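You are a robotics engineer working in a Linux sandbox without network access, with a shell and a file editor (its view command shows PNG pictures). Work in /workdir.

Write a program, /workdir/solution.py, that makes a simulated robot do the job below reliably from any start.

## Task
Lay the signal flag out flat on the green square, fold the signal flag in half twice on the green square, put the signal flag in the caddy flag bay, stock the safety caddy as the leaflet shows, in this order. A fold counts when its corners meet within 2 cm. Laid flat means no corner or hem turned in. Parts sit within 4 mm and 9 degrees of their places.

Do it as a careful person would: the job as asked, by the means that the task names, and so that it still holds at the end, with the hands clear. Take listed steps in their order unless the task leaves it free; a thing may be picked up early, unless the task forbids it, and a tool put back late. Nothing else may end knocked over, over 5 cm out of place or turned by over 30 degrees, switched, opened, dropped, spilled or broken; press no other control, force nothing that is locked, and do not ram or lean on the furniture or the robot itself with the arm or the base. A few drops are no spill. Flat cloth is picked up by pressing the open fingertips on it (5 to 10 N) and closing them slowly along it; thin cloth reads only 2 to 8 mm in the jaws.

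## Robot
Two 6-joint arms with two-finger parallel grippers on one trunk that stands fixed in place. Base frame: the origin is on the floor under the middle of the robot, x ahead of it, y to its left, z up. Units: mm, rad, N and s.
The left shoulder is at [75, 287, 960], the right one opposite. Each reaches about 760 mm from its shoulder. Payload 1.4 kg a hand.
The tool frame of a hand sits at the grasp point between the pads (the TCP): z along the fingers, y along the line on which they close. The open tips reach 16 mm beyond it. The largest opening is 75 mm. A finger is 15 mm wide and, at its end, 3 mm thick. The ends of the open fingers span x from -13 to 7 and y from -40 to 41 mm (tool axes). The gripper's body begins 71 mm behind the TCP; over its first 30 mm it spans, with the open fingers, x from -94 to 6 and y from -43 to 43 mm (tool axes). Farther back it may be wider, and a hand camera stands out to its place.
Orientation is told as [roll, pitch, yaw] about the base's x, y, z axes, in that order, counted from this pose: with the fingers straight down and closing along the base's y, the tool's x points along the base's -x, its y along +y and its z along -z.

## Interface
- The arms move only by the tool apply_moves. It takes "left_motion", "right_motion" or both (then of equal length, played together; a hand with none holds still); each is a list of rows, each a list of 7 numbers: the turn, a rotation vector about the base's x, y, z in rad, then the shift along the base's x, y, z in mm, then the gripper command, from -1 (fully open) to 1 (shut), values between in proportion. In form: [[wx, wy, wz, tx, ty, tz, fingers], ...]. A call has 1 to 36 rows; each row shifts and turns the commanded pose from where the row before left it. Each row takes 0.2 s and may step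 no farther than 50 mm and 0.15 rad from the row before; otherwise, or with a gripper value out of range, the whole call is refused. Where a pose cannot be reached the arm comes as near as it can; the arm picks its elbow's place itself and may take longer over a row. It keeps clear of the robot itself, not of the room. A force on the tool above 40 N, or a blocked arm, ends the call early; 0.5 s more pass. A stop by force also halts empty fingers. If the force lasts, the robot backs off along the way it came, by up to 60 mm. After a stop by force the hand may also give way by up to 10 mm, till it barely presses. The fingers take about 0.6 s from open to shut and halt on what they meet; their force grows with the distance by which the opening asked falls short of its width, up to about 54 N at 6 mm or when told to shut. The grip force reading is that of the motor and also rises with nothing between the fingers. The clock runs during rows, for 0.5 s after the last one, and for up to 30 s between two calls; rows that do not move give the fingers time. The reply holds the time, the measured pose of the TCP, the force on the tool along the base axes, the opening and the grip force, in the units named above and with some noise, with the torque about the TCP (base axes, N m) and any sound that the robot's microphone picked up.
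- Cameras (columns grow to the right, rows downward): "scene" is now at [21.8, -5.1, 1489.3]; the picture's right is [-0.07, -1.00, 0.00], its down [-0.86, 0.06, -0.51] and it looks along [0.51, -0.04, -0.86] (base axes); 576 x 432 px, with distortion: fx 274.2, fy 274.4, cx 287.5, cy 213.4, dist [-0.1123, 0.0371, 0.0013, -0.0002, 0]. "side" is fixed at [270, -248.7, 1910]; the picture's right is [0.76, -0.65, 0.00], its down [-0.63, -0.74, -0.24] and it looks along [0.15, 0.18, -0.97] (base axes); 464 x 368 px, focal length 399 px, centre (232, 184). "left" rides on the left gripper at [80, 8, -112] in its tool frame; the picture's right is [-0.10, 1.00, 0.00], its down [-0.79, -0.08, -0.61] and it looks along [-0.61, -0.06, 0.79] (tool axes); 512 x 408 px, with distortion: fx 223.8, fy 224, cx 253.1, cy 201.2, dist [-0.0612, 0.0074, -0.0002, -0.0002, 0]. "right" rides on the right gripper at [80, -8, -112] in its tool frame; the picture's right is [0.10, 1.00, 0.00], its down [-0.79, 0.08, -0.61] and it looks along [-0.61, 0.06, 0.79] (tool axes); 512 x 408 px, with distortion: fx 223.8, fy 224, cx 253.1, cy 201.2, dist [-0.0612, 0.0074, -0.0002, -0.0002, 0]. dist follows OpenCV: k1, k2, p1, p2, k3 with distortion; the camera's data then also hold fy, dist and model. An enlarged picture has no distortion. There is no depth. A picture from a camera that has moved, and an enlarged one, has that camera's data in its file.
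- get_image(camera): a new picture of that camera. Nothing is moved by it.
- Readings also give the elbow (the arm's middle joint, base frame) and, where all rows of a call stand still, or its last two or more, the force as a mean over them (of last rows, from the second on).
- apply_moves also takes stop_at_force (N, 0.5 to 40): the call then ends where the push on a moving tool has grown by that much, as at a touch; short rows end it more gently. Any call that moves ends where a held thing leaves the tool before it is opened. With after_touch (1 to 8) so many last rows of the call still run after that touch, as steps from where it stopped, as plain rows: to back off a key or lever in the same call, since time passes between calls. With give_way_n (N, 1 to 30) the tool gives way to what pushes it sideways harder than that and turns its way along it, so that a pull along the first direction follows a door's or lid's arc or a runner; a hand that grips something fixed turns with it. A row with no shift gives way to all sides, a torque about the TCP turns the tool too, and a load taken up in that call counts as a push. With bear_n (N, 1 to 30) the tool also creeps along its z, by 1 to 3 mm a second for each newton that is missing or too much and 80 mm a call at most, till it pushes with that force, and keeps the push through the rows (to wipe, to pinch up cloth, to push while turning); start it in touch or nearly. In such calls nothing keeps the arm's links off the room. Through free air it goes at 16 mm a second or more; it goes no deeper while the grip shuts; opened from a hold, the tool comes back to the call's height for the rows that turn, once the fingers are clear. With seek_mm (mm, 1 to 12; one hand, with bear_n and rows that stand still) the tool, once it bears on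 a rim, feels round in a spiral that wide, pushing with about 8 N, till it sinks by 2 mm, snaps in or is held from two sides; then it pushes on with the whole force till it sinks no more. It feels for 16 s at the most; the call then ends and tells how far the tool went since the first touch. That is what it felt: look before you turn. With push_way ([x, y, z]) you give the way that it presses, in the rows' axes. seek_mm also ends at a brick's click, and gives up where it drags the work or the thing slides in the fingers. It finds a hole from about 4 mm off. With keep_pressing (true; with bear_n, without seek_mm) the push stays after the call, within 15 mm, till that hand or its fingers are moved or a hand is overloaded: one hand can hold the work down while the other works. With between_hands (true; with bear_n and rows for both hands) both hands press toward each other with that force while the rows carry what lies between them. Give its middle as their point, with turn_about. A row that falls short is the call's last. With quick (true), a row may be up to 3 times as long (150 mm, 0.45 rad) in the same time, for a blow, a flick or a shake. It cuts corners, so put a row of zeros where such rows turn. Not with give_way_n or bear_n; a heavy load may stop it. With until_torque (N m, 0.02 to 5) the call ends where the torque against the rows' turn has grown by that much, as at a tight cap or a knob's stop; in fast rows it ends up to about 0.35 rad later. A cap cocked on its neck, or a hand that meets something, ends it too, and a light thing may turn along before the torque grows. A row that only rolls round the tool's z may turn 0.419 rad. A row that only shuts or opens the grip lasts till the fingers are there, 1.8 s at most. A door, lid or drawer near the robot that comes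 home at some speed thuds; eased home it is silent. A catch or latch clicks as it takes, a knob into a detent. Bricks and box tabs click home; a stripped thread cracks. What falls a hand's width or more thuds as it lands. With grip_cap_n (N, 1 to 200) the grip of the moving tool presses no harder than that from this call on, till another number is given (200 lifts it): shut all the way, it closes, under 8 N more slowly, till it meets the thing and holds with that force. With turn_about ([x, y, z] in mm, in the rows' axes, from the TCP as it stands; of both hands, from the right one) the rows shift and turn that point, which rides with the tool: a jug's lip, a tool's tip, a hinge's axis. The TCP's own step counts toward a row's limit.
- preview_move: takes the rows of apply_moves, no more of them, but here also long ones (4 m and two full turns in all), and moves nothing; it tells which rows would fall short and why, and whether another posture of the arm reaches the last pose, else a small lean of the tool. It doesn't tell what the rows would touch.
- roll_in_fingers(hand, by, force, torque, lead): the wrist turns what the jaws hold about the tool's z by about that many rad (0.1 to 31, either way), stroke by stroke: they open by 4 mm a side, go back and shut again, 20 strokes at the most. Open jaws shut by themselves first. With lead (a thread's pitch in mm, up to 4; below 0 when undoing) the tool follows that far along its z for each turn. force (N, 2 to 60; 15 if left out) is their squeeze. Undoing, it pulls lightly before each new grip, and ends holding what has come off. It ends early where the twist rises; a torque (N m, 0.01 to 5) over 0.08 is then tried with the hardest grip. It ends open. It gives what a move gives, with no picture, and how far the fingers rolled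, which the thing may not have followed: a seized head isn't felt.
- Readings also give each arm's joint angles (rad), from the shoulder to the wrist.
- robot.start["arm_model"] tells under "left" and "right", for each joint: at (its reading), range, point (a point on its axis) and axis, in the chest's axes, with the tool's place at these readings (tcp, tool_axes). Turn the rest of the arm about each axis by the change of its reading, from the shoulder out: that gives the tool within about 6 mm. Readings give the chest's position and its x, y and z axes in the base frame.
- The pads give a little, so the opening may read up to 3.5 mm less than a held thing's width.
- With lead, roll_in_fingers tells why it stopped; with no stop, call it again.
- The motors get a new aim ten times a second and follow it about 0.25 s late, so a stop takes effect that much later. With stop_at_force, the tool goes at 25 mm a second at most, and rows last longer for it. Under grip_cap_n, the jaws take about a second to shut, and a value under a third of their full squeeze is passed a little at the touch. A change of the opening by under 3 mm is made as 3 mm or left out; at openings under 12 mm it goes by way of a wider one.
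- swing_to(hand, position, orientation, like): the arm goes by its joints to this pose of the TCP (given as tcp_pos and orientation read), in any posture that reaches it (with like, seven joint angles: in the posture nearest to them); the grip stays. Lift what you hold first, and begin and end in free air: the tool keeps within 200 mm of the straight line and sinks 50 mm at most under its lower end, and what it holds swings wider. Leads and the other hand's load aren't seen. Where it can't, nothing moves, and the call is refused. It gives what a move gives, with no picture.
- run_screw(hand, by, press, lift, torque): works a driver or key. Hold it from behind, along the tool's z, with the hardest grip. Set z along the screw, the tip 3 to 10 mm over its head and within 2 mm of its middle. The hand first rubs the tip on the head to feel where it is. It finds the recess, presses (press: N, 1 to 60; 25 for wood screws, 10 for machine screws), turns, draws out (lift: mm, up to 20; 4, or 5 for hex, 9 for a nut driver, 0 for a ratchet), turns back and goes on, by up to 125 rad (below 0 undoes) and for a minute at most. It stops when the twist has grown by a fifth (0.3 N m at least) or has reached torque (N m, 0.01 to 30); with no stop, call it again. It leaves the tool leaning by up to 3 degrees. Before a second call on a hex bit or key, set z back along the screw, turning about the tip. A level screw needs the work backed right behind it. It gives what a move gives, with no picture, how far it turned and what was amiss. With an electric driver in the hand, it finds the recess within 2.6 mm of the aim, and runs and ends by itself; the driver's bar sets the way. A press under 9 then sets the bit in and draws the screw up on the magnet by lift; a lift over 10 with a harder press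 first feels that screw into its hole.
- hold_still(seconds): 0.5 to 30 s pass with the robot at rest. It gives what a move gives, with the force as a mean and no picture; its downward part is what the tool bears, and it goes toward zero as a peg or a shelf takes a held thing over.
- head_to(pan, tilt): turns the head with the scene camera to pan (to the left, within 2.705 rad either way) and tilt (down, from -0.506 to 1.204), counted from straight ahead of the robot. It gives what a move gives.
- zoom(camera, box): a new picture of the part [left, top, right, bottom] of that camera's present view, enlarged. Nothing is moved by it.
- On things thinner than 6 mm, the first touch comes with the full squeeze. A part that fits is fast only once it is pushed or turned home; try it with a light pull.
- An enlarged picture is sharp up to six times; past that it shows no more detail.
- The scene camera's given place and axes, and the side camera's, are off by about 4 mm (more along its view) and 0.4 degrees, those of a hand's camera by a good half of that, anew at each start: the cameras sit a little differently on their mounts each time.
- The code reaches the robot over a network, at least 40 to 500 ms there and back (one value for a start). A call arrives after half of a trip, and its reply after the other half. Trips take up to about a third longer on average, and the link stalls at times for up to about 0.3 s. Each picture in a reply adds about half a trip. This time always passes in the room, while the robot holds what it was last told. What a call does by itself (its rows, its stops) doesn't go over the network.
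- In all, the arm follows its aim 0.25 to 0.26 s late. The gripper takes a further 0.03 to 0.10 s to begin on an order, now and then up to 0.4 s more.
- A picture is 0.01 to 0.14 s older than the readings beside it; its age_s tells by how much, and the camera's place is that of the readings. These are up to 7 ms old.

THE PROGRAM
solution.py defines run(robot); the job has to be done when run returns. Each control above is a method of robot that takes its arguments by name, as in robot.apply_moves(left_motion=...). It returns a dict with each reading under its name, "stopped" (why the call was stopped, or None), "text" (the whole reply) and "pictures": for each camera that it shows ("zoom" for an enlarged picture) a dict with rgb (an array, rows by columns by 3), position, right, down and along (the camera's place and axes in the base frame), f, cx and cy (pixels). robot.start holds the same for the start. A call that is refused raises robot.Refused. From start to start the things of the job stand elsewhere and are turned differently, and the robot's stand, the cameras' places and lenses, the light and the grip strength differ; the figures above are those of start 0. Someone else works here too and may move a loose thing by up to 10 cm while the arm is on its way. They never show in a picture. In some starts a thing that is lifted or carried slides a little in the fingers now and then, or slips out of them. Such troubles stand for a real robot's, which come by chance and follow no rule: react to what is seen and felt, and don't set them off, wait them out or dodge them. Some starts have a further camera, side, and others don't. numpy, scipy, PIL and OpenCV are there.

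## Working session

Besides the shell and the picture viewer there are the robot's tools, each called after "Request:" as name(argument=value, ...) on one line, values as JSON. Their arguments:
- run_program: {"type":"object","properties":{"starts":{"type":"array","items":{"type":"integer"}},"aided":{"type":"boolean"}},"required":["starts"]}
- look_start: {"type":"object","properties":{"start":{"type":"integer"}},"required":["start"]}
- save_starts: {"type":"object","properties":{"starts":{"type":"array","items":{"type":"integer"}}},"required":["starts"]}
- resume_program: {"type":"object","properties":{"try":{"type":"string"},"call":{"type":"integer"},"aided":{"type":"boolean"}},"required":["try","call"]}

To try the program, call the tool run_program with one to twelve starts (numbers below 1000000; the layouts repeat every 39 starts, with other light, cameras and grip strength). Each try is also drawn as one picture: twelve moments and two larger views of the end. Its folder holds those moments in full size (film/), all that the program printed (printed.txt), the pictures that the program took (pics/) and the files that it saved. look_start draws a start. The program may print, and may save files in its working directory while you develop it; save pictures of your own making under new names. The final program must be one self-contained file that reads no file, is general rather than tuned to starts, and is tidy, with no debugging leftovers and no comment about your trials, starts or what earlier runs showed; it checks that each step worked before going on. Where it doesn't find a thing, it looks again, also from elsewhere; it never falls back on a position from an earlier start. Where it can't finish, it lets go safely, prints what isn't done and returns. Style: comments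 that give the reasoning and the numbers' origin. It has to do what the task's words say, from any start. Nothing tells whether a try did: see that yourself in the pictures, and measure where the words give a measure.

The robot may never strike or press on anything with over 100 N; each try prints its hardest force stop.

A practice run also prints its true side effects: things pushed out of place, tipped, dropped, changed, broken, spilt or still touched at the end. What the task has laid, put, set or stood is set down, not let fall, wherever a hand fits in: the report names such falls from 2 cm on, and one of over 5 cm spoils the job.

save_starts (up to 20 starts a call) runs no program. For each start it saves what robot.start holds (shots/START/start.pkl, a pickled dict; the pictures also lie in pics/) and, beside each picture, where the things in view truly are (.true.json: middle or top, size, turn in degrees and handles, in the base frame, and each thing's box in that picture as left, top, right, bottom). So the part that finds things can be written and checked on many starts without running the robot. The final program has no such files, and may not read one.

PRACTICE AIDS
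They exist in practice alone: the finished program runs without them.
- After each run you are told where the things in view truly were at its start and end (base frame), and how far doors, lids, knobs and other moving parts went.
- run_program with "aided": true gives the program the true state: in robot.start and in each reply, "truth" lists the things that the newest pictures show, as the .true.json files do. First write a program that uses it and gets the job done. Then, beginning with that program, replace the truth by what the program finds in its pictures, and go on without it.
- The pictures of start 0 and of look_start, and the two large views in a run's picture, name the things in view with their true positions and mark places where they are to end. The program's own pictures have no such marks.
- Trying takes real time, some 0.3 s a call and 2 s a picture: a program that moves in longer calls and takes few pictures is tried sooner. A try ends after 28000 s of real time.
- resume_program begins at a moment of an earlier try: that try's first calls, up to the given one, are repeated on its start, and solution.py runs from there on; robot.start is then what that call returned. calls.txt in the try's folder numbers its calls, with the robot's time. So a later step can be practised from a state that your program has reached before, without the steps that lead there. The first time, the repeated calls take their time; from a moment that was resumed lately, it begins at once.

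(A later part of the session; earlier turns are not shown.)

Request:
run_program(starts=[100,101,102,103,104,105,106,107,108,109,110,111], aided=false)

```text
start 100: the program ran to its end; ended at 940 s after 450 calls; force stops 0; side effects: none; picture: runs/141_start100/film.png
truly, at the start (base frame, mm): signal flag middle [416.0, 87.0, 743.0], its own corners [[239.0, 208.0, 740.0], [288.0, -84.0, 740.0], [473.0, 158.0, 741.0], [535.0, 280.0, 740.0]], 74% lying open; green square top [435.0, 65.0, 740.0], turned -90.0 degrees; caddy flag bay top [387.0, -285.0, 744.0], turned -90.0 degrees; signal horn middle [350.0, -522.0, 804.0], turned -11.0 degrees; flashlight middle [631.0, -485.0, 797.0], turned 121.0 degrees; spare plug tube middle [332.0, -616.0, 790.0], turned 92.0 degrees; shear pin tube middle [410.0, -460.0, 775.0], turned 160.0 degrees; large bung middle [574.0, -602.0, 782.0], turned -45.0 degrees; medium bung middle [361.0, -721.0, 776.0], turned -89.0 degrees; small bung middle [282.0, -467.0, 770.0], turned -11.0 degrees; patch tub middle [579.0, -674.0, 778.0], turned -14.0 degrees; safety caddy middle [450.0, -285.0, 760.0], turned -90.0 degrees
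truly, at the end (base frame, mm): signal flag middle [379.0, -302.0, 748.0], its own corners [[446.0, -208.0, 745.0], [445.0, -212.0, 744.0], [430.0, -208.0, 744.0], [455.0, -243.0, 745.0]], 21% lying open; green square top [435.0, 65.0, 740.0], turned -90.0 degrees; caddy flag bay top [387.0, -285.0, 744.0], turned -90.0 degrees; signal horn middle [573.0, -206.0, 808.0], turned -12.0 degrees; flashlight middle [570.0, -267.0, 801.0], turned 140.0 degrees; spare plug tube middle [571.0, -320.0, 794.0], turned -160.0 degrees; shear pin tube middle [571.0, -370.0, 779.0], turned 177.0 degrees; large bung middle [512.0, -202.0, 786.0], turned 19.0 degrees; medium bung middle [513.0, -262.0, 780.0], turned -43.0 degrees; small bung middle [512.0, -312.0, 774.0], turned 12.0 degrees; patch tub middle [514.0, -367.0, 782.0], turned -4.0 degrees
The flag is folded and stowed, and the caddy is stocked.

start 101: the program ran to its end; ended at 934 s after 442 calls; force stops 0; side effects: none; picture: runs/141_start101/film.png
truly, at the start (base frame, mm): signal flag middle [513.0, 115.0, 743.0], its own corners [[378.0, 282.0, 740.0], [341.0, -11.0, 740.0], [589.0, 167.0, 741.0], [683.0, 266.0, 740.0]], 74% lying open; green square top [485.0, 115.0, 740.0], turned -90.0 degrees; caddy flag bay top [437.0, -235.0, 744.0], turned -90.0 degrees; signal horn middle [598.0, -473.0, 804.0], turned 23.0 degrees; flashlight middle [477.0, -415.0, 797.0], turned -25.0 degrees; spare plug tube middle [405.0, -649.0, 790.0], turned -68.0 degrees; shear pin tube middle [675.0, -460.0, 775.0], turned -168.0 degrees; large bung middle [483.0, -525.0, 782.0], turned 164.0 degrees; medium bung middle [369.0, -558.0, 776.0], turned -18.0 degrees; small bung middle [605.0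, -644.0, 770.0], turned -19.0 degrees; patch tub middle [377.0, -473.0, 778.0], turned 26.0 degrees; safety caddy middle [500.0, -235.0, 760.0], turned -90.0 degrees
truly, at the end (base frame, mm): signal flag middle [432.0, -265.0, 752.0], its own corners [[485.0, -171.0, 744.0], [491.0, -193.0, 745.0], [496.0, -185.0, 744.0], [476.0, -169.0, 745.0]], 19% lying open; green square top [485.0, 115.0, 740.0], turned -90.0 degrees; caddy flag bay top [437.0, -235.0, 744.0], turned -90.0 degrees; signal horn middle [622.0, -156.0, 808.0], turned 13.0 degrees; flashlight middle [621.0, -218.0, 801.0], turned -4.0 degrees; spare plug tube middle [621.0, -272.0, 794.0], turned 17.0 degrees; shear pin tube middle [621.0, -322.0, 779.0], turned -155.0 degrees; large bung middle [564.0, -152.0, 786.0], turned -144.0 degrees; medium bung middle [562.0, -211.0, 780.0], turned 33.0 degrees; small bung middle [563.0, -260.0, 774.0], turned 13.0 degrees; patch tub middle [562.0, -316.0, 782.0], turned 30.0 degrees
The flag is folded and stowed, and the caddy is stocked.

start 102: the program ran to its end; ended at 1088 s after 403 calls; force stops 0; side effects: none; picture: runs/141_start102/film.png
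truly, at the start (base frame, mm): signal flag middle [409.0, 260.0, 743.0], its own corners [[283.0, 434.0, 740.0], [230.0, 144.0, 740.0], [487.0, 308.0, 741.0], [587.0, 401.0, 740.0]], 74% lying open; green square top [385.0, 215.0, 740.0], turned -90.0 degrees; caddy flag bay top [337.0, -135.0, 744.0], turned -90.0 degrees; signal horn middle [424.0, -305.0, 804.0], turned -163.0 degrees; flashlight middle [547.0, -404.0, 797.0], turned -168.0 degrees; spare plug tube middle [485.0, -342.0, 790.0], turned 106.0 degrees; shear pin tube middle [492.0, -469.0, 775.0], turned -139.0 degrees; large bung middle [248.0, -317.0, 782.0], turned 49.0 degrees; medium bung middle [549.0, -305.0, 776.0], turned -141.0 degrees; small bung middle [344.0, -312.0, 770.0], turned 95.0 degrees; patch tub middle [347.0, -537.0, 778.0], turned 174.0 degrees; safety caddy middle [400.0, -135.0, 760.0], turned -90.0 degrees
truly, at the end (base frame, mm): signal flag middle [334.0, -168.0, 748.0], its own corners [[393.0, -87.0, 747.0], [400.0, -82.0, 747.0], [399.0, -80.0, 746.0], [407.0, -102.0, 748.0]], 18% lying open; green square top [385.0, 215.0, 740.0], turned -90.0 degrees; caddy flag bay top [337.0, -135.0, 744.0], turned -90.0 degrees; signal horn middle [521.0, -56.0, 808.0], turned -69.0 degrees; flashlight middle [521.0, -117.0, 801.0], turned -136.0 degrees; spare plug tube middle [485.0, -342.0, 790.0], turned 106.0 degrees; shear pin tube middle [522.0, -222.0, 779.0], turned -110.0 degrees; large bung middle [248.0, -317.0, 782.0], turned 49.0 degrees; medium bung middle [549.0, -305.0, 776.0], turned -141.0 degrees; small bung middle [344.0, -312.0, 770.0], turned 95.0 degrees; patch tub middle [347.0, -537.0, 778.0], turned 174.0 degrees
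Stopped: the spare plug tube could not be put in. Not done: put the spare plug tube in; put the large bung in; put the medium bung in; put the small bung in; put the patch tub in.

start 103: the program ran to its end; ended at 970 s after 510 calls; force stops 0; side effects: none; picture: runs/141_start103/film.png
truly, at the start (base frame, mm): signal flag middle [499.0, 240.0, 743.0], its own corners [[313.0, 346.0, 740.0], [384.0, 59.0, 740.0], [550.0, 315.0, 741.0], [603.0, 441.0, 740.0]], 74% lying open; green square top [485.0, 215.0, 740.0], turned -90.0 degrees; caddy flag bay top [437.0, -135.0, 744.0], turned -90.0 degrees; signal horn middle [444.0, -457.0, 804.0], turned 93.0 degrees; flashlight middle [601.0, -329.0, 797.0], turned 10.0 degrees; spare plug tube middle [406.0, -562.0, 790.0], turned 104.0 degrees; shear pin tube middle [659.0, -492.0, 775.0], turned -34.0 degrees; large bung middle [427.0, -372.0, 782.0], turned 99.0 degrees; medium bung middle [658.0, -404.0, 776.0], turned 56.0 degrees; small bung middle [372.0, -330.0, 770.0], turned -49.0 degrees; patch tub middle [360.0, -439.0, 778.0], turned -176.0 degrees; safety caddy middle [500.0, -135.0, 760.0], turned -90.0 degrees
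truly, at the end (base frame, mm): signal flag middle [426.0, -163.0, 748.0], its own corners [[485.0, -78.0, 745.0], [494.0, -81.0, 745.0], [497.0, -78.0, 744.0], [478.0, -81.0, 746.0]], 19% lying open; green square top [485.0, 215.0, 740.0], turned -90.0 degrees; caddy flag bay top [437.0, -136.0, 744.0], turned -90.0 degrees; signal horn middle [622.0, -56.0, 808.0], turned 95.0 degrees; flashlight middle [621.0, -118.0, 801.0], turned 29.0 degrees; spare plug tube middle [621.0, -172.0, 794.0], turned -179.0 degrees; shear pin tube middle [621.0, -221.0, 779.0], turned -11.0 degrees; large bung middle [563.0, -51.0, 786.0], turned 137.0 degrees; medium bung middle [563.0, -111.0, 780.0], turned 89.0 degrees; small bung middle [563.0, -161.0, 774.0], turned -28.0 degrees; patch tub middle [562.0, -218.0, 782.0], turned -173.0 degrees
The flag is folded and stowed, and the caddy is stocked.

start 104: the program ran to its end; ended at 924 s after 470 calls; force stops 0; side effects: none; picture: runs/141_start104/film.png
truly, at the start (base frame, mm): signal flag middle [465.0, 123.0, 743.0], its own corners [[296.0, 255.0, 740.0], [327.0, -39.0, 740.0], [526.0, 191.0, 741.0], [597.0, 308.0, 740.0]], 74% lying open; green square top [435.0, 115.0, 740.0], turned -90.0 degrees; caddy flag bay top [387.0, -235.0, 744.0], turned -90.0 degrees; signal horn middle [420.0, -583.0, 804.0], turned -24.0 degrees; flashlight middle [624.0, -410.0, 797.0], turned 179.0 degrees; spare plug tube middle [288.0, -477.0, 790.0], turned -81.0 degrees; shear pin tube middle [490.0, -403.0, 775.0], turned -106.0 degrees; large bung middle [608.0, -527.0, 782.0], turned -25.0 degrees; medium bung middle [309.0, -610.0, 776.0], turned 71.0 degrees; small bung middle [439.0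, -511.0, 770.0], turned 90.0 degrees; patch tub middle [492.0, -486.0, 778.0], turned 73.0 degrees; safety caddy middle [450.0, -235.0, 760.0], turned -90.0 degrees
truly, at the end (base frame, mm): signal flag middle [384.0, -255.0, 748.0], its own corners [[447.0, -164.0, 745.0], [444.0, -172.0, 745.0], [448.0, -164.0, 744.0], [449.0, -176.0, 746.0]], 19% lying open; green square top [435.0, 115.0, 740.0], turned -90.0 degrees; caddy flag bay top [387.0, -235.0, 744.0], turned -90.0 degrees; signal horn middle [572.0, -156.0, 808.0], turned -21.0 degrees; flashlight middle [571.0, -217.0, 801.0], turned -166.0 degrees; spare plug tube middle [571.0, -271.0, 794.0], turned 33.0 degrees; shear pin tube middle [571.0, -321.0, 779.0], turned -91.0 degrees; large bung middle [512.0, -152.0, 786.0], turned 16.0 degrees; medium bung middle [513.0, -211.0, 780.0], turned 115.0 degrees; small bung middle [513.0, -261.0, 774.0], turned 109.0 degrees; patch tub middle [512.0, -317.0, 782.0], turned 86.0 degrees
The flag is folded and stowed, and the caddy is stocked.

start 105: the program ran to its end; ended at 1023 s after 449 calls; force stops 0; side effects: none; picture: runs/141_start105/film.png
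truly, at the start (base frame, mm): signal flag middle [401.0, 223.0, 743.0], its own corners [[284.0, 403.0, 740.0], [216.0, 115.0, 740.0], [480.0, 267.0, 741.0], [585.0, 355.0, 740.0]], 74% lying open; green square top [385.0, 165.0, 740.0], turned -90.0 degrees; caddy flag bay top [337.0, -185.0, 744.0], turned -90.0 degrees; signal horn middle [313.0, -487.0, 804.0], turned 1.0 degrees; flashlight middle [542.0, -432.0, 797.0], turned 81.0 degrees; spare plug tube middle [549.0, -370.0, 790.0], turned 86.0 degrees; shear pin tube middle [352.0, -423.0, 775.0], turned -158.0 degrees; large bung middle [377.0, -606.0, 782.0], turned 73.0 degrees; medium bung middle [440.0, -509.0, 776.0], turned 27.0 degrees; small bung middle [257.0, -458.0, 770.0], turned -151.0 degrees; patch tub middle [502.0, -604.0, 778.0], turned -61.0 degrees; safety caddy middle [400.0, -185.0, 760.0], turned -90.0 degrees
truly, at the end (base frame, mm): signal flag middle [333.0, -208.0, 748.0], its own corners [[395.0, -119.0, 745.0], [393.0, -123.0, 745.0], [399.0, -115.0, 744.0], [393.0, -128.0, 746.0]], 20% lying open; green square top [385.0, 165.0, 740.0], turned -90.0 degrees; caddy flag bay top [337.0, -185.0, 744.0], turned -90.0 degrees; signal horn middle [522.0, -105.0, 808.0], turned 167.0 degrees; flashlight middle [521.0, -167.0, 801.0], turned 112.0 degrees; spare plug tube middle [521.0, -221.0, 794.0], turned 36.0 degrees; shear pin tube middle [521.0, -270.0, 779.0], turned -142.0 degrees; large bung middle [462.0, -103.0, 786.0], turned 114.0 degrees; medium bung middle [464.0, -160.0, 780.0], turned 76.0 degrees; small bung middle [463.0, -210.0, 774.0], turned -133.0 degrees; patch tub middle [462.0, -266.0, 782.0], turned -50.0 degrees
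The flag is folded and stowed, and the caddy is stocked.

start 106: the program ran to its end; ended at 1089 s after 465 calls; force stops 0; side effects: none; picture: runs/141_start106/film.png
truly, at the start (base frame, mm): signal flag middle [492.0, 176.0, 743.0], its own corners [[314.0, 295.0, 740.0], [366.0, 4.0, 740.0], [549.0, 248.0, 741.0], [610.0, 370.0, 740.0]], 74% lying open; green square top [435.0, 165.0, 740.0], turned -90.0 degrees; caddy flag bay top [387.0, -185.0, 744.0], turned -90.0 degrees; signal horn middle [611.0, -391.0, 804.0], turned 72.0 degrees; flashlight middle [488.0, -421.0, 797.0], turned 150.0 degrees; spare plug tube middle [333.0, -413.0, 790.0], turned 95.0 degrees; shear pin tube middle [717.0, -413.0, 775.0], turned 7.0 degrees; large bung middle [472.0, -601.0, 782.0], turned -20.0 degrees; medium bung middle [275.0, -406.0, 776.0], turned -29.0 degrees; small bung middle [392.0, -406.0, 770.0], turned -29.0 degrees; patch tub middle [370.0, -353.0, 778.0], turned -69.0 degrees; safety caddy middle [450.0, -185.0, 760.0], turned -90.0 degrees
truly, at the end (base frame, mm): signal flag middle [378.0, -207.0, 748.0], its own corners [[441.0, -120.0, 749.0], [436.0, -125.0, 745.0], [449.0, -124.0, 744.0], [433.0, -126.0, 748.0]], 18% lying open; green square top [435.0, 165.0, 740.0], turned -90.0 degrees; caddy flag bay top [387.0, -185.0, 744.0], turned -90.0 degrees; signal horn middle [571.0, -105.0, 808.0], turned 52.0 degrees; flashlight middle [571.0, -167.0, 801.0], turned 177.0 degrees; spare plug tube middle [571.0, -220.0, 794.0], turned 174.0 degrees; shear pin tube middle [573.0, -270.0, 779.0], turned 15.0 degrees; large bung middle [513.0, -103.0, 786.0], turned 12.0 degrees; medium bung middle [512.0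, -162.0, 780.0], turned 14.0 degrees; small bung middle [512.0, -211.0, 774.0], turned -1.0 degrees; patch tub middle [513.0, -266.0, 782.0], turned -71.0 degrees
The flag is folded and stowed, and the caddy is stocked.

start 107: the program ran to its end; ended at 1179 s after 530 calls; force stops 0; side effects: none; picture: runs/141_start107/film.png
truly, at the start (base frame, mm): signal flag middle [466.0, 195.0, 743.0], its own corners [[293.0, 322.0, 740.0], [331.0, 28.0, 740.0], [526.0, 263.0, 741.0], [592.0, 383.0, 740.0]], 74% lying open; green square top [435.0, 165.0, 740.0], turned -90.0 degrees; caddy flag bay top [387.0, -185.0, 744.0], turned -90.0 degrees; signal horn middle [502.0, -597.0, 804.0], turned -79.0 degrees; flashlight middle [538.0, -432.0, 797.0], turned -15.0 degrees; spare plug tube middle [341.0, -483.0, 790.0], turned -92.0 degrees; shear pin tube middle [705.0, -326.0, 775.0], turned -165.0 degrees; large bung middle [391.0, -362.0, 782.0], turned -61.0 degrees; medium bung middle [417.0, -446.0, 776.0], turned -59.0 degrees; small bung middle [646.0, -424.0, 770.0], turned -49.0 degrees; patch tub middle [421.0, -537.0, 778.0], turned -16.0 degrees; safety caddy middle [450.0, -185.0, 760.0], turned -90.0 degrees
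truly, at the end (base frame, mm): signal flag middle [382.0, -207.0, 748.0], its own corners [[453.0, -121.0, 744.0], [442.0, -124.0, 745.0], [451.0, -126.0, 744.0], [439.0, -132.0, 749.0]], 20% lying open; green square top [435.0, 165.0, 740.0], turned -90.0 degrees; caddy flag bay top [388.0, -184.0, 744.0], turned -90.0 degrees; signal horn middle [572.0, -105.0, 808.0], turned -78.0 degrees; flashlight middle [573.0, -167.0, 801.0], turned 15.0 degrees; spare plug tube middle [571.0, -220.0, 794.0], turned -1.0 degrees; shear pin tube middle [571.0, -271.0, 779.0], turned -169.0 degrees; large bung middle [513.0, -102.0, 786.0], turned -32.0 degrees; medium bung middle [515.0, -160.0, 780.0], turned -43.0 degrees; small bung middle [514.0, -210.0, 774.0], turned -31.0 degrees; patch tub middle [514.0, -267.0, 782.0], turned -10.0 degrees
The flag is folded and stowed, and the caddy is stocked.

start 108: the program ran to its end; ended at 789 s after 287 calls; force stops 0; side effects: none; picture: runs/141_start108/film.png
truly, at the start (base frame, mm): signal flag middle [409.0, 170.0, 743.0], its own corners [[282.0, 343.0, 740.0], [231.0, 52.0, 740.0], [486.0, 218.0, 741.0], [585.0, 312.0, 740.0]], 74% lying open; green square top [385.0, 165.0, 740.0], turned -90.0 degrees; caddy flag bay top [337.0, -185.0, 744.0], turned -90.0 degrees; signal horn middle [432.0, -360.0, 804.0], turned -128.0 degrees; flashlight middle [520.0, -419.0, 797.0], turned 47.0 degrees; spare plug tube middle [202.0, -373.0, 790.0], turned -128.0 degrees; shear pin tube middle [270.0, -532.0, 775.0], turned 69.0 degrees; large bung middle [293.0, -356.0, 782.0], turned -155.0 degrees; medium bung middle [438.0, -433.0, 776.0], turned -18.0 degrees; small bung middle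 [396.0, -588.0, 770.0], turned 3.0 degrees; patch tub middle [268.0, -428.0, 778.0], turned 151.0 degrees; safety caddy middle [400.0, -185.0, 760.0], turned -90.0 degrees
truly, at the end (base frame, mm): signal flag middle [331.0, -210.0, 748.0], its own corners [[392.0, -125.0, 749.0], [386.0, -121.0, 745.0], [392.0, -116.0, 745.0], [394.0, -135.0, 747.0]], 19% lying open; green square top [385.0, 165.0, 740.0], turned -90.0 degrees; caddy flag bay top [336.0, -185.0, 744.0], turned -90.0 degrees; signal horn middle [432.0, -360.0, 804.0], turned -128.0 degrees; flashlight middle [520.0, -419.0, 797.0], turned 47.0 degrees; spare plug tube middle [202.0, -373.0, 790.0], turned -128.0 degrees; shear pin tube middle [270.0, -532.0, 775.0], turned 69.0 degrees; large bung middle [293.0, -356.0, 782.0], turned -155.0 degrees; medium bung middle [438.0, -433.0, 776.0], turned -18.0 degrees; small bung middle [396.0, -588.0, 770.0], turned 3.0 degrees; patch tub middle [268.0, -428.0, 778.0], turned 151.0 degrees
Stopped: the flashlight was not found. Not done: put the flashlight in; put the signal horn in; put the shear pin tube in; put the spare plug tube in; put the large bung in; put the medium bung in; put the small bung in; put the patch tub in.

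start 109: the program ran to its end; ended at 990 s after 470 calls; force stops 0; side effects: none; picture: runs/141_start109/film.png
truly, at the start (base frame, mm): signal flag middle [482.0, 201.0, 743.0], its own corners [[313.0, 333.0, 740.0], [343.0, 38.0, 740.0], [543.0, 268.0, 741.0], [613.0, 386.0, 740.0]], 74% lying open; green square top [435.0, 165.0, 740.0], turned -90.0 degrees; caddy flag bay top [387.0, -185.0, 744.0], turned -90.0 degrees; signal horn middle [351.0, -383.0, 804.0], turned 157.0 degrees; flashlight middle [505.0, -500.0, 797.0], turned -154.0 degrees; spare plug tube middle [250.0, -469.0, 790.0], turned -127.0 degrees; shear pin tube middle [482.0, -577.0, 775.0], turned -130.0 degrees; large bung middle [515.0, -373.0, 782.0], turned 38.0 degrees; medium bung middle [585.0, -489.0, 776.0], turned -87.0 degrees; small bung middle [261.0, -324.0, 770.0], turned -106.0 degrees; patch tub middle [327.0, -457.0, 778.0], turned -33.0 degrees; safety caddy middle [450.0, -185.0, 760.0], turned -90.0 degrees
truly, at the end (base frame, mm): signal flag middle [387.0, -216.0, 751.0], its own corners [[438.0, -147.0, 745.0], [445.0, -128.0, 745.0], [448.0, -124.0, 744.0], [448.0, -150.0, 745.0]], 17% lying open; green square top [435.0, 165.0, 740.0], turned -90.0 degrees; caddy flag bay top [387.0, -185.0, 744.0], turned -90.0 degrees; signal horn middle [571.0, -106.0, 808.0], turned 145.0 degrees; flashlight middle [571.0, -168.0, 801.0], turned -125.0 degrees; spare plug tube middle [571.0, -221.0, 794.0], turned -3.0 degrees; shear pin tube middle [571.0, -272.0, 779.0], turned -94.0 degrees; large bung middle [514.0, -103.0, 786.0], turned 69.0 degrees; medium bung middle [512.0, -161.0, 780.0], turned -46.0 degrees; small bung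 middle [514.0, -211.0, 774.0], turned -143.0 degrees; patch tub middle [514.0, -267.0, 782.0], turned -34.0 degrees
The flag is folded and stowed, and the caddy is stocked.

start 110: the program ran to its end; ended at 990 s after 469 calls; force stops 0; side effects: none; picture: runs/141_start110/film.png
truly, at the start (base frame, mm): signal flag middle [380.0, 145.0, 743.0], its own corners [[224.0, 293.0, 740.0], [225.0, -2.0, 740.0], [449.0, 205.0, 741.0], [528.0, 317.0, 740.0]], 74% lying open; green square top [385.0, 115.0, 740.0], turned -90.0 degrees; caddy flag bay top [337.0, -235.0, 744.0], turned -90.0 degrees; signal horn middle [657.0, -557.0, 804.0], turned -41.0 degrees; flashlight middle [401.0, -438.0, 797.0], turned -144.0 degrees; spare plug tube middle [399.0, -543.0, 790.0], turned 88.0 degrees; shear pin tube middle [276.0, -623.0, 775.0], turned 173.0 degrees; large bung middle [642.0, -411.0, 782.0], turned -158.0 degrees; medium bung middle [588.0, -477.0, 776.0], turned 46.0 degrees; small bung middle [328.0, -426.0, 770.0], turned -68.0 degrees; patch tub middle [462.0, -548.0, 778.0], turned 156.0 degrees; safety caddy middle [400.0, -235.0, 760.0], turned -90.0 degrees
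truly, at the end (base frame, mm): signal flag middle [335.0, -262.0, 748.0], its own corners [[411.0, -192.0, 745.0], [384.0, -175.0, 745.0], [394.0, -169.0, 744.0], [416.0, -205.0, 746.0]], 18% lying open; green square top [385.0, 115.0, 740.0], turned -90.0 degrees; caddy flag bay top [338.0, -234.0, 744.0], turned -90.0 degrees; signal horn middle [522.0, -156.0, 808.0], turned -44.0 degrees; flashlight middle [523.0, -216.0, 801.0], turned -110.0 degrees; spare plug tube middle [521.0, -271.0, 794.0], turned 63.0 degrees; shear pin tube middle [523.0, -321.0, 779.0], turned -130.0 degrees; large bung middle [463.0, -151.0, 786.0], turned -122.0 degrees; medium bung middle [465.0, -210.0, 780.0], turned 72.0 degrees; small bung middle [465.0, -260.0, 774.0], turned -34.0 degrees; patch tub middle [463.0, -317.0, 782.0], turned -178.0 degrees
The flag is folded and stowed, and the caddy is stocked.

start 111: the program ran to its end; ended at 910 s after 445 calls; force stops 0; side effects: none; picture: runs/141_start111/film.png
truly, at the start (base frame, mm): signal flag middle [448.0, 297.0, 743.0], its own corners [[289.0, 441.0, 740.0], [296.0, 146.0, 740.0], [513.0, 360.0, 741.0], [593.0, 471.0, 740.0]], 74% lying open; green square top [435.0, 265.0, 740.0], turned -90.0 degrees; caddy flag bay top [387.0, -85.0, 744.0], turned -90.0 degrees; signal horn middle [352.0, -458.0, 804.0], turned -10.0 degrees; flashlight middle [313.0, -366.0, 797.0], turned 145.0 degrees; spare plug tube middle [665.0, -324.0, 790.0], turned -175.0 degrees; shear pin tube middle [526.0, -258.0, 775.0], turned 151.0 degrees; large bung middle [429.0, -309.0, 782.0], turned -130.0 degrees; medium bung middle [542.0, -349.0, 776.0], turned -16.0 degrees; small bung middle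 [590.0, -484.0, 770.0], turned 84.0 degrees; patch tub middle [443.0, -381.0, 778.0], turned 130.0 degrees; safety caddy middle [450.0, -85.0, 760.0], turned -90.0 degrees
truly, at the end (base frame, mm): signal flag middle [378.0, -107.0, 750.0], its own corners [[424.0, -13.0, 750.0], [428.0, -28.0, 752.0], [430.0, -26.0, 744.0], [419.0, -16.0, 749.0]], 18% lying open; green square top [435.0, 265.0, 740.0], turned -90.0 degrees; caddy flag bay top [387.0, -85.0, 744.0], turned -90.0 degrees; signal horn middle [573.0, -6.0, 808.0], turned 12.0 degrees; flashlight middle [571.0, -68.0, 801.0], turned -153.0 degrees; spare plug tube middle [572.0, -122.0, 794.0], turned -128.0 degrees; shear pin tube middle [571.0, -172.0, 779.0], turned 161.0 degrees; large bung middle [514.0, -2.0, 786.0], turned -95.0 degrees; medium bung middle [512.0, -60.0, 780.0], turned 14.0 degrees; small bung middle [514.0, -110.0, 774.0], turned 128.0 degrees; patch tub middle [513.0, -168.0, 782.0], turned -178.0 degrees
The flag is folded and stowed, and the caddy is stocked.
```

```bash
cd /workdir; for s in 102 108; do echo == $s; sed -n '/MARK put the flag in its bay/,$p' runs/141_start$s/log.txt | cut -c1-170 | tail -45; ls runs/141_start$s/pics | tail -12 | tr '\n' ' '; done
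```

```text
== 102
1739 feed [ 1.9  0.1 -6.1 -0.5]
1745 sink 4.07 [-1.   0.5  0.4]
1746 sink 1.07 [-1.   0.2 -0.4]
1746 depth 28.93 attempt 0
1750 SEATED shear pin tube
1750 MARK put the shear pin tube in
1755 plan spare plug tube 13.25
1759 confirm spare plug tube 0.36
1759 AGAIN spare plug tube
1766 caddy 313 [-2.3 -2.9 -0. ]
1826 plan spare plug tube 4.03
1841 confirm spare plug tube 0.26
1841 AGAIN spare plug tube
1848 caddy 304 [0.1 0.  0. ]
1898 plan spare plug tube 13.26
1917 confirm spare plug tube 0.41
1917 AGAIN spare plug tube
1924 caddy 311 [ 0.   0.1 -0. ]
1959 plan spare plug tube 4.03
1979 confirm spare plug tube 0.24
1979 AGAIN spare plug tube
1986 caddy 305 [-0.1 -0.1  0. ]
2022 plan spare plug tube 13.26
2036 confirm spare plug tube 0.41
2036 AGAIN spare plug tube
2044 caddy 305 [ 0.  0. -0.]
2085 plan spare plug tube 4.05
2101 confirm spare plug tube 0.26
2101 AGAIN spare plug tube
2108 caddy 309 [ 0.  0. -0.]
2145 plan spare plug tube 13.26
2160 confirm spare plug tube 0.4
2160 AGAIN spare plug tube
2167 caddy 309 [ 0.  0. -0.]
2203 plan spare plug tube 4.03
2219 confirm spare plug tube 0.26
2219 AGAIN spare plug tube
2219 Traceback (most recent call last):
  File "solution.py", line 2250, in run
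    step()
    ~~~~^^
  File "solution.py", line 2201, in stock
    raise Failed(f"the {name} could not be put in")
<run_path>.Failed: the spare plug tube could not be put in

439_scene.json 439_scene.png 440_zoom.json 440_zoom.png 443_scene.json 443_scene.png 444_zoom.json 444_zoom.png 445_zoom.json 445_zoom.png 448_zoom.json 448_zoom.png == 108
1631 MARK put the flag in its bay
1634 caddy 391 [ 0.1 -0.   0. ]
1691 caddy 391 [-0.1  0.1 -0. ]
2128 Traceback (most recent call last):
  File "solution.py", line 2250, in run
    step()
    ~~~~^^
  File "solution.py", line 2176, in stock
    raise Failed(f"the {name} was not found")
<run_path>.Failed: the flashlight was not found

313_zoom.json 313_zoom.png 314_zoom.json 314_zoom.png 317_right.json 317_right.png 321_right.json 321_right.png 324_right.json 324_right.png 328_right.json 328_right.png 
```

```bash
cd /workdir; sed -n 1,262p src/70_stock.py
```

```text
# ---------------------------------------------------------------------------
# Stocking the caddy
# ---------------------------------------------------------------------------
GRIP_IN_TOOL = np.array([-3.0, 0.0, 6.0])     # a held part's axis passes here, 10 mm inside the tips
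LEAN = 0.12              # lets the far edge of a foot dip 2 to 5 mm into its hole
FOUND = 0.66             # a part in full view scores 0.74 to 0.93, a bung of another size under 0.65
NO_ROOM = -20.0          # a grasp's merit where the hand would reach about 7 mm into something


def finger_points(opening, side):
    """Points on a finger (tool axes): a three-cornered plate that thickens toward its root."""
    points = []
    for z in np.arange(17, -70, -7):
        front = np.interp(-z, [-17, 3, 23, 43, 54, 57], [-9, -21, -39, -56, -75, -94])
        thick = np.interp(-z, [-17, 3, 23, 43, 58], [3, 6, 11, 17, 25])
        points += [(x, side * (opening / 2 + y), z) for y in (0, thick)
                   for x in np.linspace(front, 6, math.ceil((6 - front) / 9) + 1)]
    return np.array(points)


def hand_points(opening):
    """Points on the right hand: fingers, the underside of its body, wrist and camera."""
    def block(xs, ys, zs):
        return np.stack(np.meshgrid(xs, ys, zs), -1).reshape(-1, 3)

    return np.vstack([finger_points(opening, -1), finger_points(opening, 1),
                      block(np.linspace(-94, 6, 11), np.linspace(-45, 45, 9), [-62]),
                      block([-94, -44, 6], [-45, 0, 45], [-95, -140]),
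                      block([64, 80, 96], [-22, -8, 6], [-128, -112, -96]),
                      block([20, 35, 50], [-8], [-107])])


class Grasp:
    """How a part is moved: the hand's axes as it takes and as it puts, the grip's height over
    the foot, the openings for taking and letting go, and the poses it goes from and to."""

    def __init__(self, merit, taking, putting, height, opening, release, source, goal):
        self.merit, self.taking, self.putting, self.height = merit, taking, putting, height
        self.opening, self.release, self.source, self.goal = opening, release, source, goal
        self.held = None         # once it is taken: the part's pose in the tool's axes


class PartFinder:
    """Knows where the parts are."""

    def __init__(self, bench):
        self.bench, self.arm = bench, bench.right
        self.loose = {}          # where each loose part was last seen
        self.seated, self.refuted = [], []
        self.upset = False       # until a move goes wrong, all parts stand beside the caddy

    def hole(self, name, height):
        return at_height(placed(self.bench.caddy, HOLES[name][:2]), height)

    @property
    def poses(self):
        return {**self.loose, **{name: (self.hole(name, FLOOR), UP) for name in self.seated}}

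    def views(self):
        """Pictures of the bench: first of where the parts are laid out, then of where one may
        have fallen or rolled, then from the hand, which sees behind the tall parts."""
        bench, arm = self.bench, self.arm
        bench.park(arm)
        bench.find_caddy()
        sweeps = [(-0.7, ((-95, -295), (185, -295))), (-0.7, ((-70, 0), (170, 0), (-95, -590), (185, -590))),
                  (0.1, ((-70, 290), (190, 290)))]
        for pan, tiles in sweeps if self.upset else sweeps[:1]:
            bench.face(pan, 0.95)
            bench.overview()
            corners = (placed(bench.caddy, box_corners((310, 340)) + tile) for tile in tiles)
            yield [bench.close_up([at_height(xy, 0), at_height(xy, 70)]) for xy in corners]
        for xy in ((60, -300), (-60, -420), (150, -220), (130, 0)):
            p = at_height(placed(bench.caddy, xy), 290)
            arm.travel(p, bench.least_tilt(arm, p), opening=FULL_GAP, clear=170)
            arm.rest()
            yield [self.picture()]

    def picture(self, points=None):
        """A picture from the hand, with the fingers and the gripper's body masked."""
        view = self.bench.hand_view(self.arm, points)[0]
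        p, R = self.arm.hand_pose(view)
        body = np.array([(x, y, -62) for x in (-94, 6) for y in (-70, 70)])
        for part in (finger_points(self.arm.gap, -1), finger_points(self.arm.gap, 1), body):
            view.hide_hull(p + part @ R.T, 2.5)
        return view

    def ground(self, xy):
        """Height of what is at a place: the foam, the folded flag in its bay, or the bench."""
        own = local(self.bench.caddy, xy)
        return FOAM if within(own, FOAM_SIZE, 5, FOAM_MIDDLE) else FLOOR + 10 if within(own, CADDY) else 0

    def cells(self, view):
        """Spots 60 mm apart that a picture shows; those across the caddy's walls at both levels."""
        spots = [(x, y, 0) for x in range(-270, 400, 60) for y in range(-750, 460, 60) if abs(x) > 130 or abs(y) > 100]
        spots += [(x, y, FOAM if x > 30 else FLOOR + 10) for x in range(-120, 121, 60) for y in range(-90, 91, 60)]
        spots = [at_height(placed(self.bench.caddy, (x, y)), level) for x, y, level in spots]
        return [spot for spot in spots if view.inside(view.project(spot), -10)]

    def resting(self, shape, found):
        """Of some scored poses, those that neither float nor sink into the ground."""
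        return [(score, foot, axis) for score, foot, axis in found if abs(
            (foot[2] + axis[2] * shape.heights - length(axis[:2]) * shape.radii).min()
            - TABLE - self.ground(shape.middle(foot, axis))) < 3]

    def standing(self, view, names):
        """Sightings (score, name, foot, axis) of these parts upright."""
        cells = self.cells(view)
        search = Search(view, self.bench.caddy, np.mean(cells, 0), 2.0)
        return [(score, name, foot, axis) for name in names for score, foot, axis
                in self.resting(SHAPES[name], search.best(SHAPES[name], [(cell, UP) for cell in cells]))]

    def fallen(self, view, names):
        """Sightings of these parts lying (coarse first, then fine), or fallen into a hole."""
        for name, pose in self.poses.items():
            if name not in names:
                self.hide(view, name, pose, 1.0)
        cells, yaws, sightings = self.cells(view), np.radians(np.arange(0, 360, 10)), []
        coarse, fine = (Search(view, self.bench.caddy, np.mean(cells, 0), step) for step in (5.0, 1.5))
        for name in names:
            shape = SHAPES[name]
            likely = self.resting(shape, coarse.best(shape, [shape.lying(cell, yaw) for cell in cells for yaw in yaws]))
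            lying = [near for _, *pose in likely[:16] for near in swivelled(shape, pose, np.radians([-5, -2.5, 0, 2.5, 5]))]
            leaning = [shape.leaning(self.hole(other, FLOOR), HOLES[other][2], yaw) for other in HOLES for yaw in yaws
                       if other not in self.seated and HOLES[other][2] >= HOLES[name][2]]
            sightings += [(score, name, foot, axis) for score, foot, axis in fine.best(shape, lying, 6) + fine.best(shape, leaning, 3)]
        return sightings

    def assign(self, sightings):
        """Give each loose part its best sighting that no better one of another part contests.
        One that the hand did not bear out ranks lower."""
        def rank(sighting):
            score, name, foot, axis = sighting
            return 0.25 * sum(other == name and length(foot - there) < 12 for other, there in self.refuted) - score

        self.loose = {}
        for score, name, *pose in sorted((sighting for sighting in sightings if sighting[0] > FOUND), key=rank):
            if name not in self.loose and all(length(SHAPES[name].middle(*pose) - SHAPES[other].middle(*there)) > 22
                                              for other, there in self.poses.items()):
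                self.loose[name] = tuple(pose)

    def survey(self, doubted=None):
        """Find the parts that are not yet seated. One that may have been dropped is not taken
        to stand just because it looks so."""
        sightings, self.loose = [], {}
        for views in self.views():
            for view in views: DEV_keep(view, "parts")
            for look, also in [(self.standing, None)] + [(self.fallen, doubted)] * self.upset:
                names = [name for name in SHAPES if name not in self.poses or name == also]
                sightings += [sighting for view in views if names for sighting in look(view, names)]
                self.assign(sightings)
                for name in names: LOG("survey", name, max([0] + [s[0] for s in sightings if s[1] == name]), *((self.loose[name][0], DEV_error(self.bench, name, *self.loose[name])) if name in self.loose else ()))
            if len(self.poses) == len(SHAPES):
                return

    @staticmethod
    def refine(view, shape, pose, spread, axes=np.eye(3)):
        """Fit a part's pose to a picture. spread bounds its turn and shift along some axes."""
        foot, axis = pose
        outline = shape.outline(foot, axis, view.p, spacing=2.0)
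        middle = shape.middle(foot, axis)

        def moved(x, points):
            return middle + (points - middle) @ turn(axes @ x[:3]).T + axes @ x[3:]

        def scene(x):
            shifted = copy.copy(outline)
            shifted.points = moved(x, outline.points)
            return [(view, shifted)]

        fit = Fit(scene, np.zeros(6), spread, reaches=(9, 6, 4, 3, 2))
        LOG("refine", fit.agreeing, len(fit.found), np.degrees(fit.x[:3]), fit.x[3:], fit.doubt[3:])
        return moved(fit.x, foot), turn(axes @ fit.x[:3]) @ axis

    @staticmethod
    def hide(view, name, pose, margin):
        view.hide_hull(SHAPES[name].outline(*pose, view.p).points, margin)

    def picture_of(self, name, pose, margin, also=()):
        """An enlarged picture from the hand round a part, with the nearer parts masked."""
        (foot, axis), shape = pose, SHAPES[name]
        view = self.picture([end + (x, y, 0) for end in (foot, foot + axis * shape.height, *also)
                             for x, y in box_corners((0, 0), shape.width / 2 + margin)])
        DEV_keep(view, "p_" + name, pose)
        for other, there in self.poses.items():
            if other != name and length((there[0] - view.p)[:2]) < length((foot - view.p)[:2]):
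                self.hide(view, other, there, 2.0)
        return view

    def confirm(self, name):
        """Look from the hand for a part near where it should be, and note just where it is."""
        shape, pose = SHAPES[name], self.loose[name]
        view, lies = self.picture_of(name, pose, 22), pose[1][2] < 0.5
        search = Search(view, self.bench.caddy, pose[0], 1.5)
        score, *near = search.best(shape, swivelled(shape, pose, np.arange(-3, 4) * 0.05) if lies else [pose], 21)[0]
        LOG("confirm", name, score)
        if score < 0.45:
            return False
        foot, axis = self.refine(view, shape, near, [0.002, 0.002, 0.04 if lies else 0.002, 3, 3, 1.5])
        ends = [(view.slid_to(foot, pose[0][2]), axis)]
        if lies and shape.cap:      # only the groove tells a tube's top from its foot
            ends.append((ends[0][0] + axis * shape.height, -axis))
            LOG("grooves", [search.groove(shape, *end) for end in ends])
            ends.sort(key=lambda end: -search.groove(shape, *end))
        self.loose[name] = ends[0]
        LOG("confirmed", self.loose[name][0] - pose[0], DEV_error(self.bench, name, *self.loose[name]))
        return True

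    def sits(self, name):
        """Look from the hand whether a part sits in its hole, and not on the foam."""
        seat = self.hole(name, FLOOR), UP
        search = Search(self.picture_of(name, seat, 25), self.bench.caddy, seat[0], 1.0)
        inside, on_top = (search.best(SHAPES[name], [(self.hole(name, level), UP)], 6)[0][0] for level in (FLOOR, FOAM))
        LOG("sits", name, inside, on_top, DEV_over(self.bench, name))
        return inside > max(0.6, on_top + 0.1)


class Stock(PartFinder):
    """Puts the parts into their holes with the right hand."""

    def __init__(self, bench):
        super().__init__(bench)
        self.laid = set()        # fallen parts that have been turned on the bench

    # ----- planning ---------------------------------------------------------
    @staticmethod
    def posts(poses):
        """Parts as upright posts (x, y, radius, height) that contain them."""
        posts = []
        for name, (foot, axis) in poses.items():
            shape = SHAPES[name]
            heights = np.unique(np.r_[shape.heights, np.linspace(0, shape.height, 8)])
            if axis[2] > 0.95:      # what stands below something wider needs no post of its own
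                radii = shape.radius(heights)
                heights = heights[radii > np.r_[np.maximum.accumulate(radii[::-1])[-2::-1], 0]]
            for height, radius in zip(heights, shape.radius(heights)):
                x, y, z = foot + axis * height
                posts.append((x, y, radius, z - TABLE + radius * length(axis[:2])))
        return posts

    def clearance(self, points, poses):
        """How far each set of points stays from bench, caddy, robot and these parts; below 0
        inside one. All are taken to reach down to the bench, so the way straight up is free too."""
        xy, height = points[..., :2], points[..., 2] - TABLE

        def distance(beside, top):
            above = height - top
            return (np.hypot(np.maximum(beside, 0), np.maximum(above, 0)) + np.minimum(np.maximum(beside, above), 0)).min(-1)

        def beside_box(own, size, middle=(0, 0)):
            return (np.abs(own - middle) - np.array(size) / 2).max(-1)

        own = local(self.bench.caddy, xy)
        gaps = [height.min(-1), distance(beside_box(own, CADDY), FLOOR + 8), distance(beside_box(own, FOAM_SIZE, FOAM_MIDDLE), FOAM - 2),
                *(distance(np.abs(beside) - 2.5, RIM) for beside in (beside_box(own, CADDY) + 2.5, beside_box(own, BAY, BAY_MIDDLE) - 2.5)),
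                # The arm stops about 10 mm short of the robot's deck and of its own base.
                distance(beside_box(xy, (312, 900)), 110) - 9,
                distance(np.linalg.norm(xy - ARM_BASE["right"][:2], axis=-1) - 70, 320) - 9]
        return np.min(gaps + [distance(np.hypot(xy[..., 0] - x, xy[..., 1] - y) - radius, top)
                              for x, y, radius, top in self.posts(poses)], axis=0)

    @staticmethod
    def grip_point(shape, pose, height):
```

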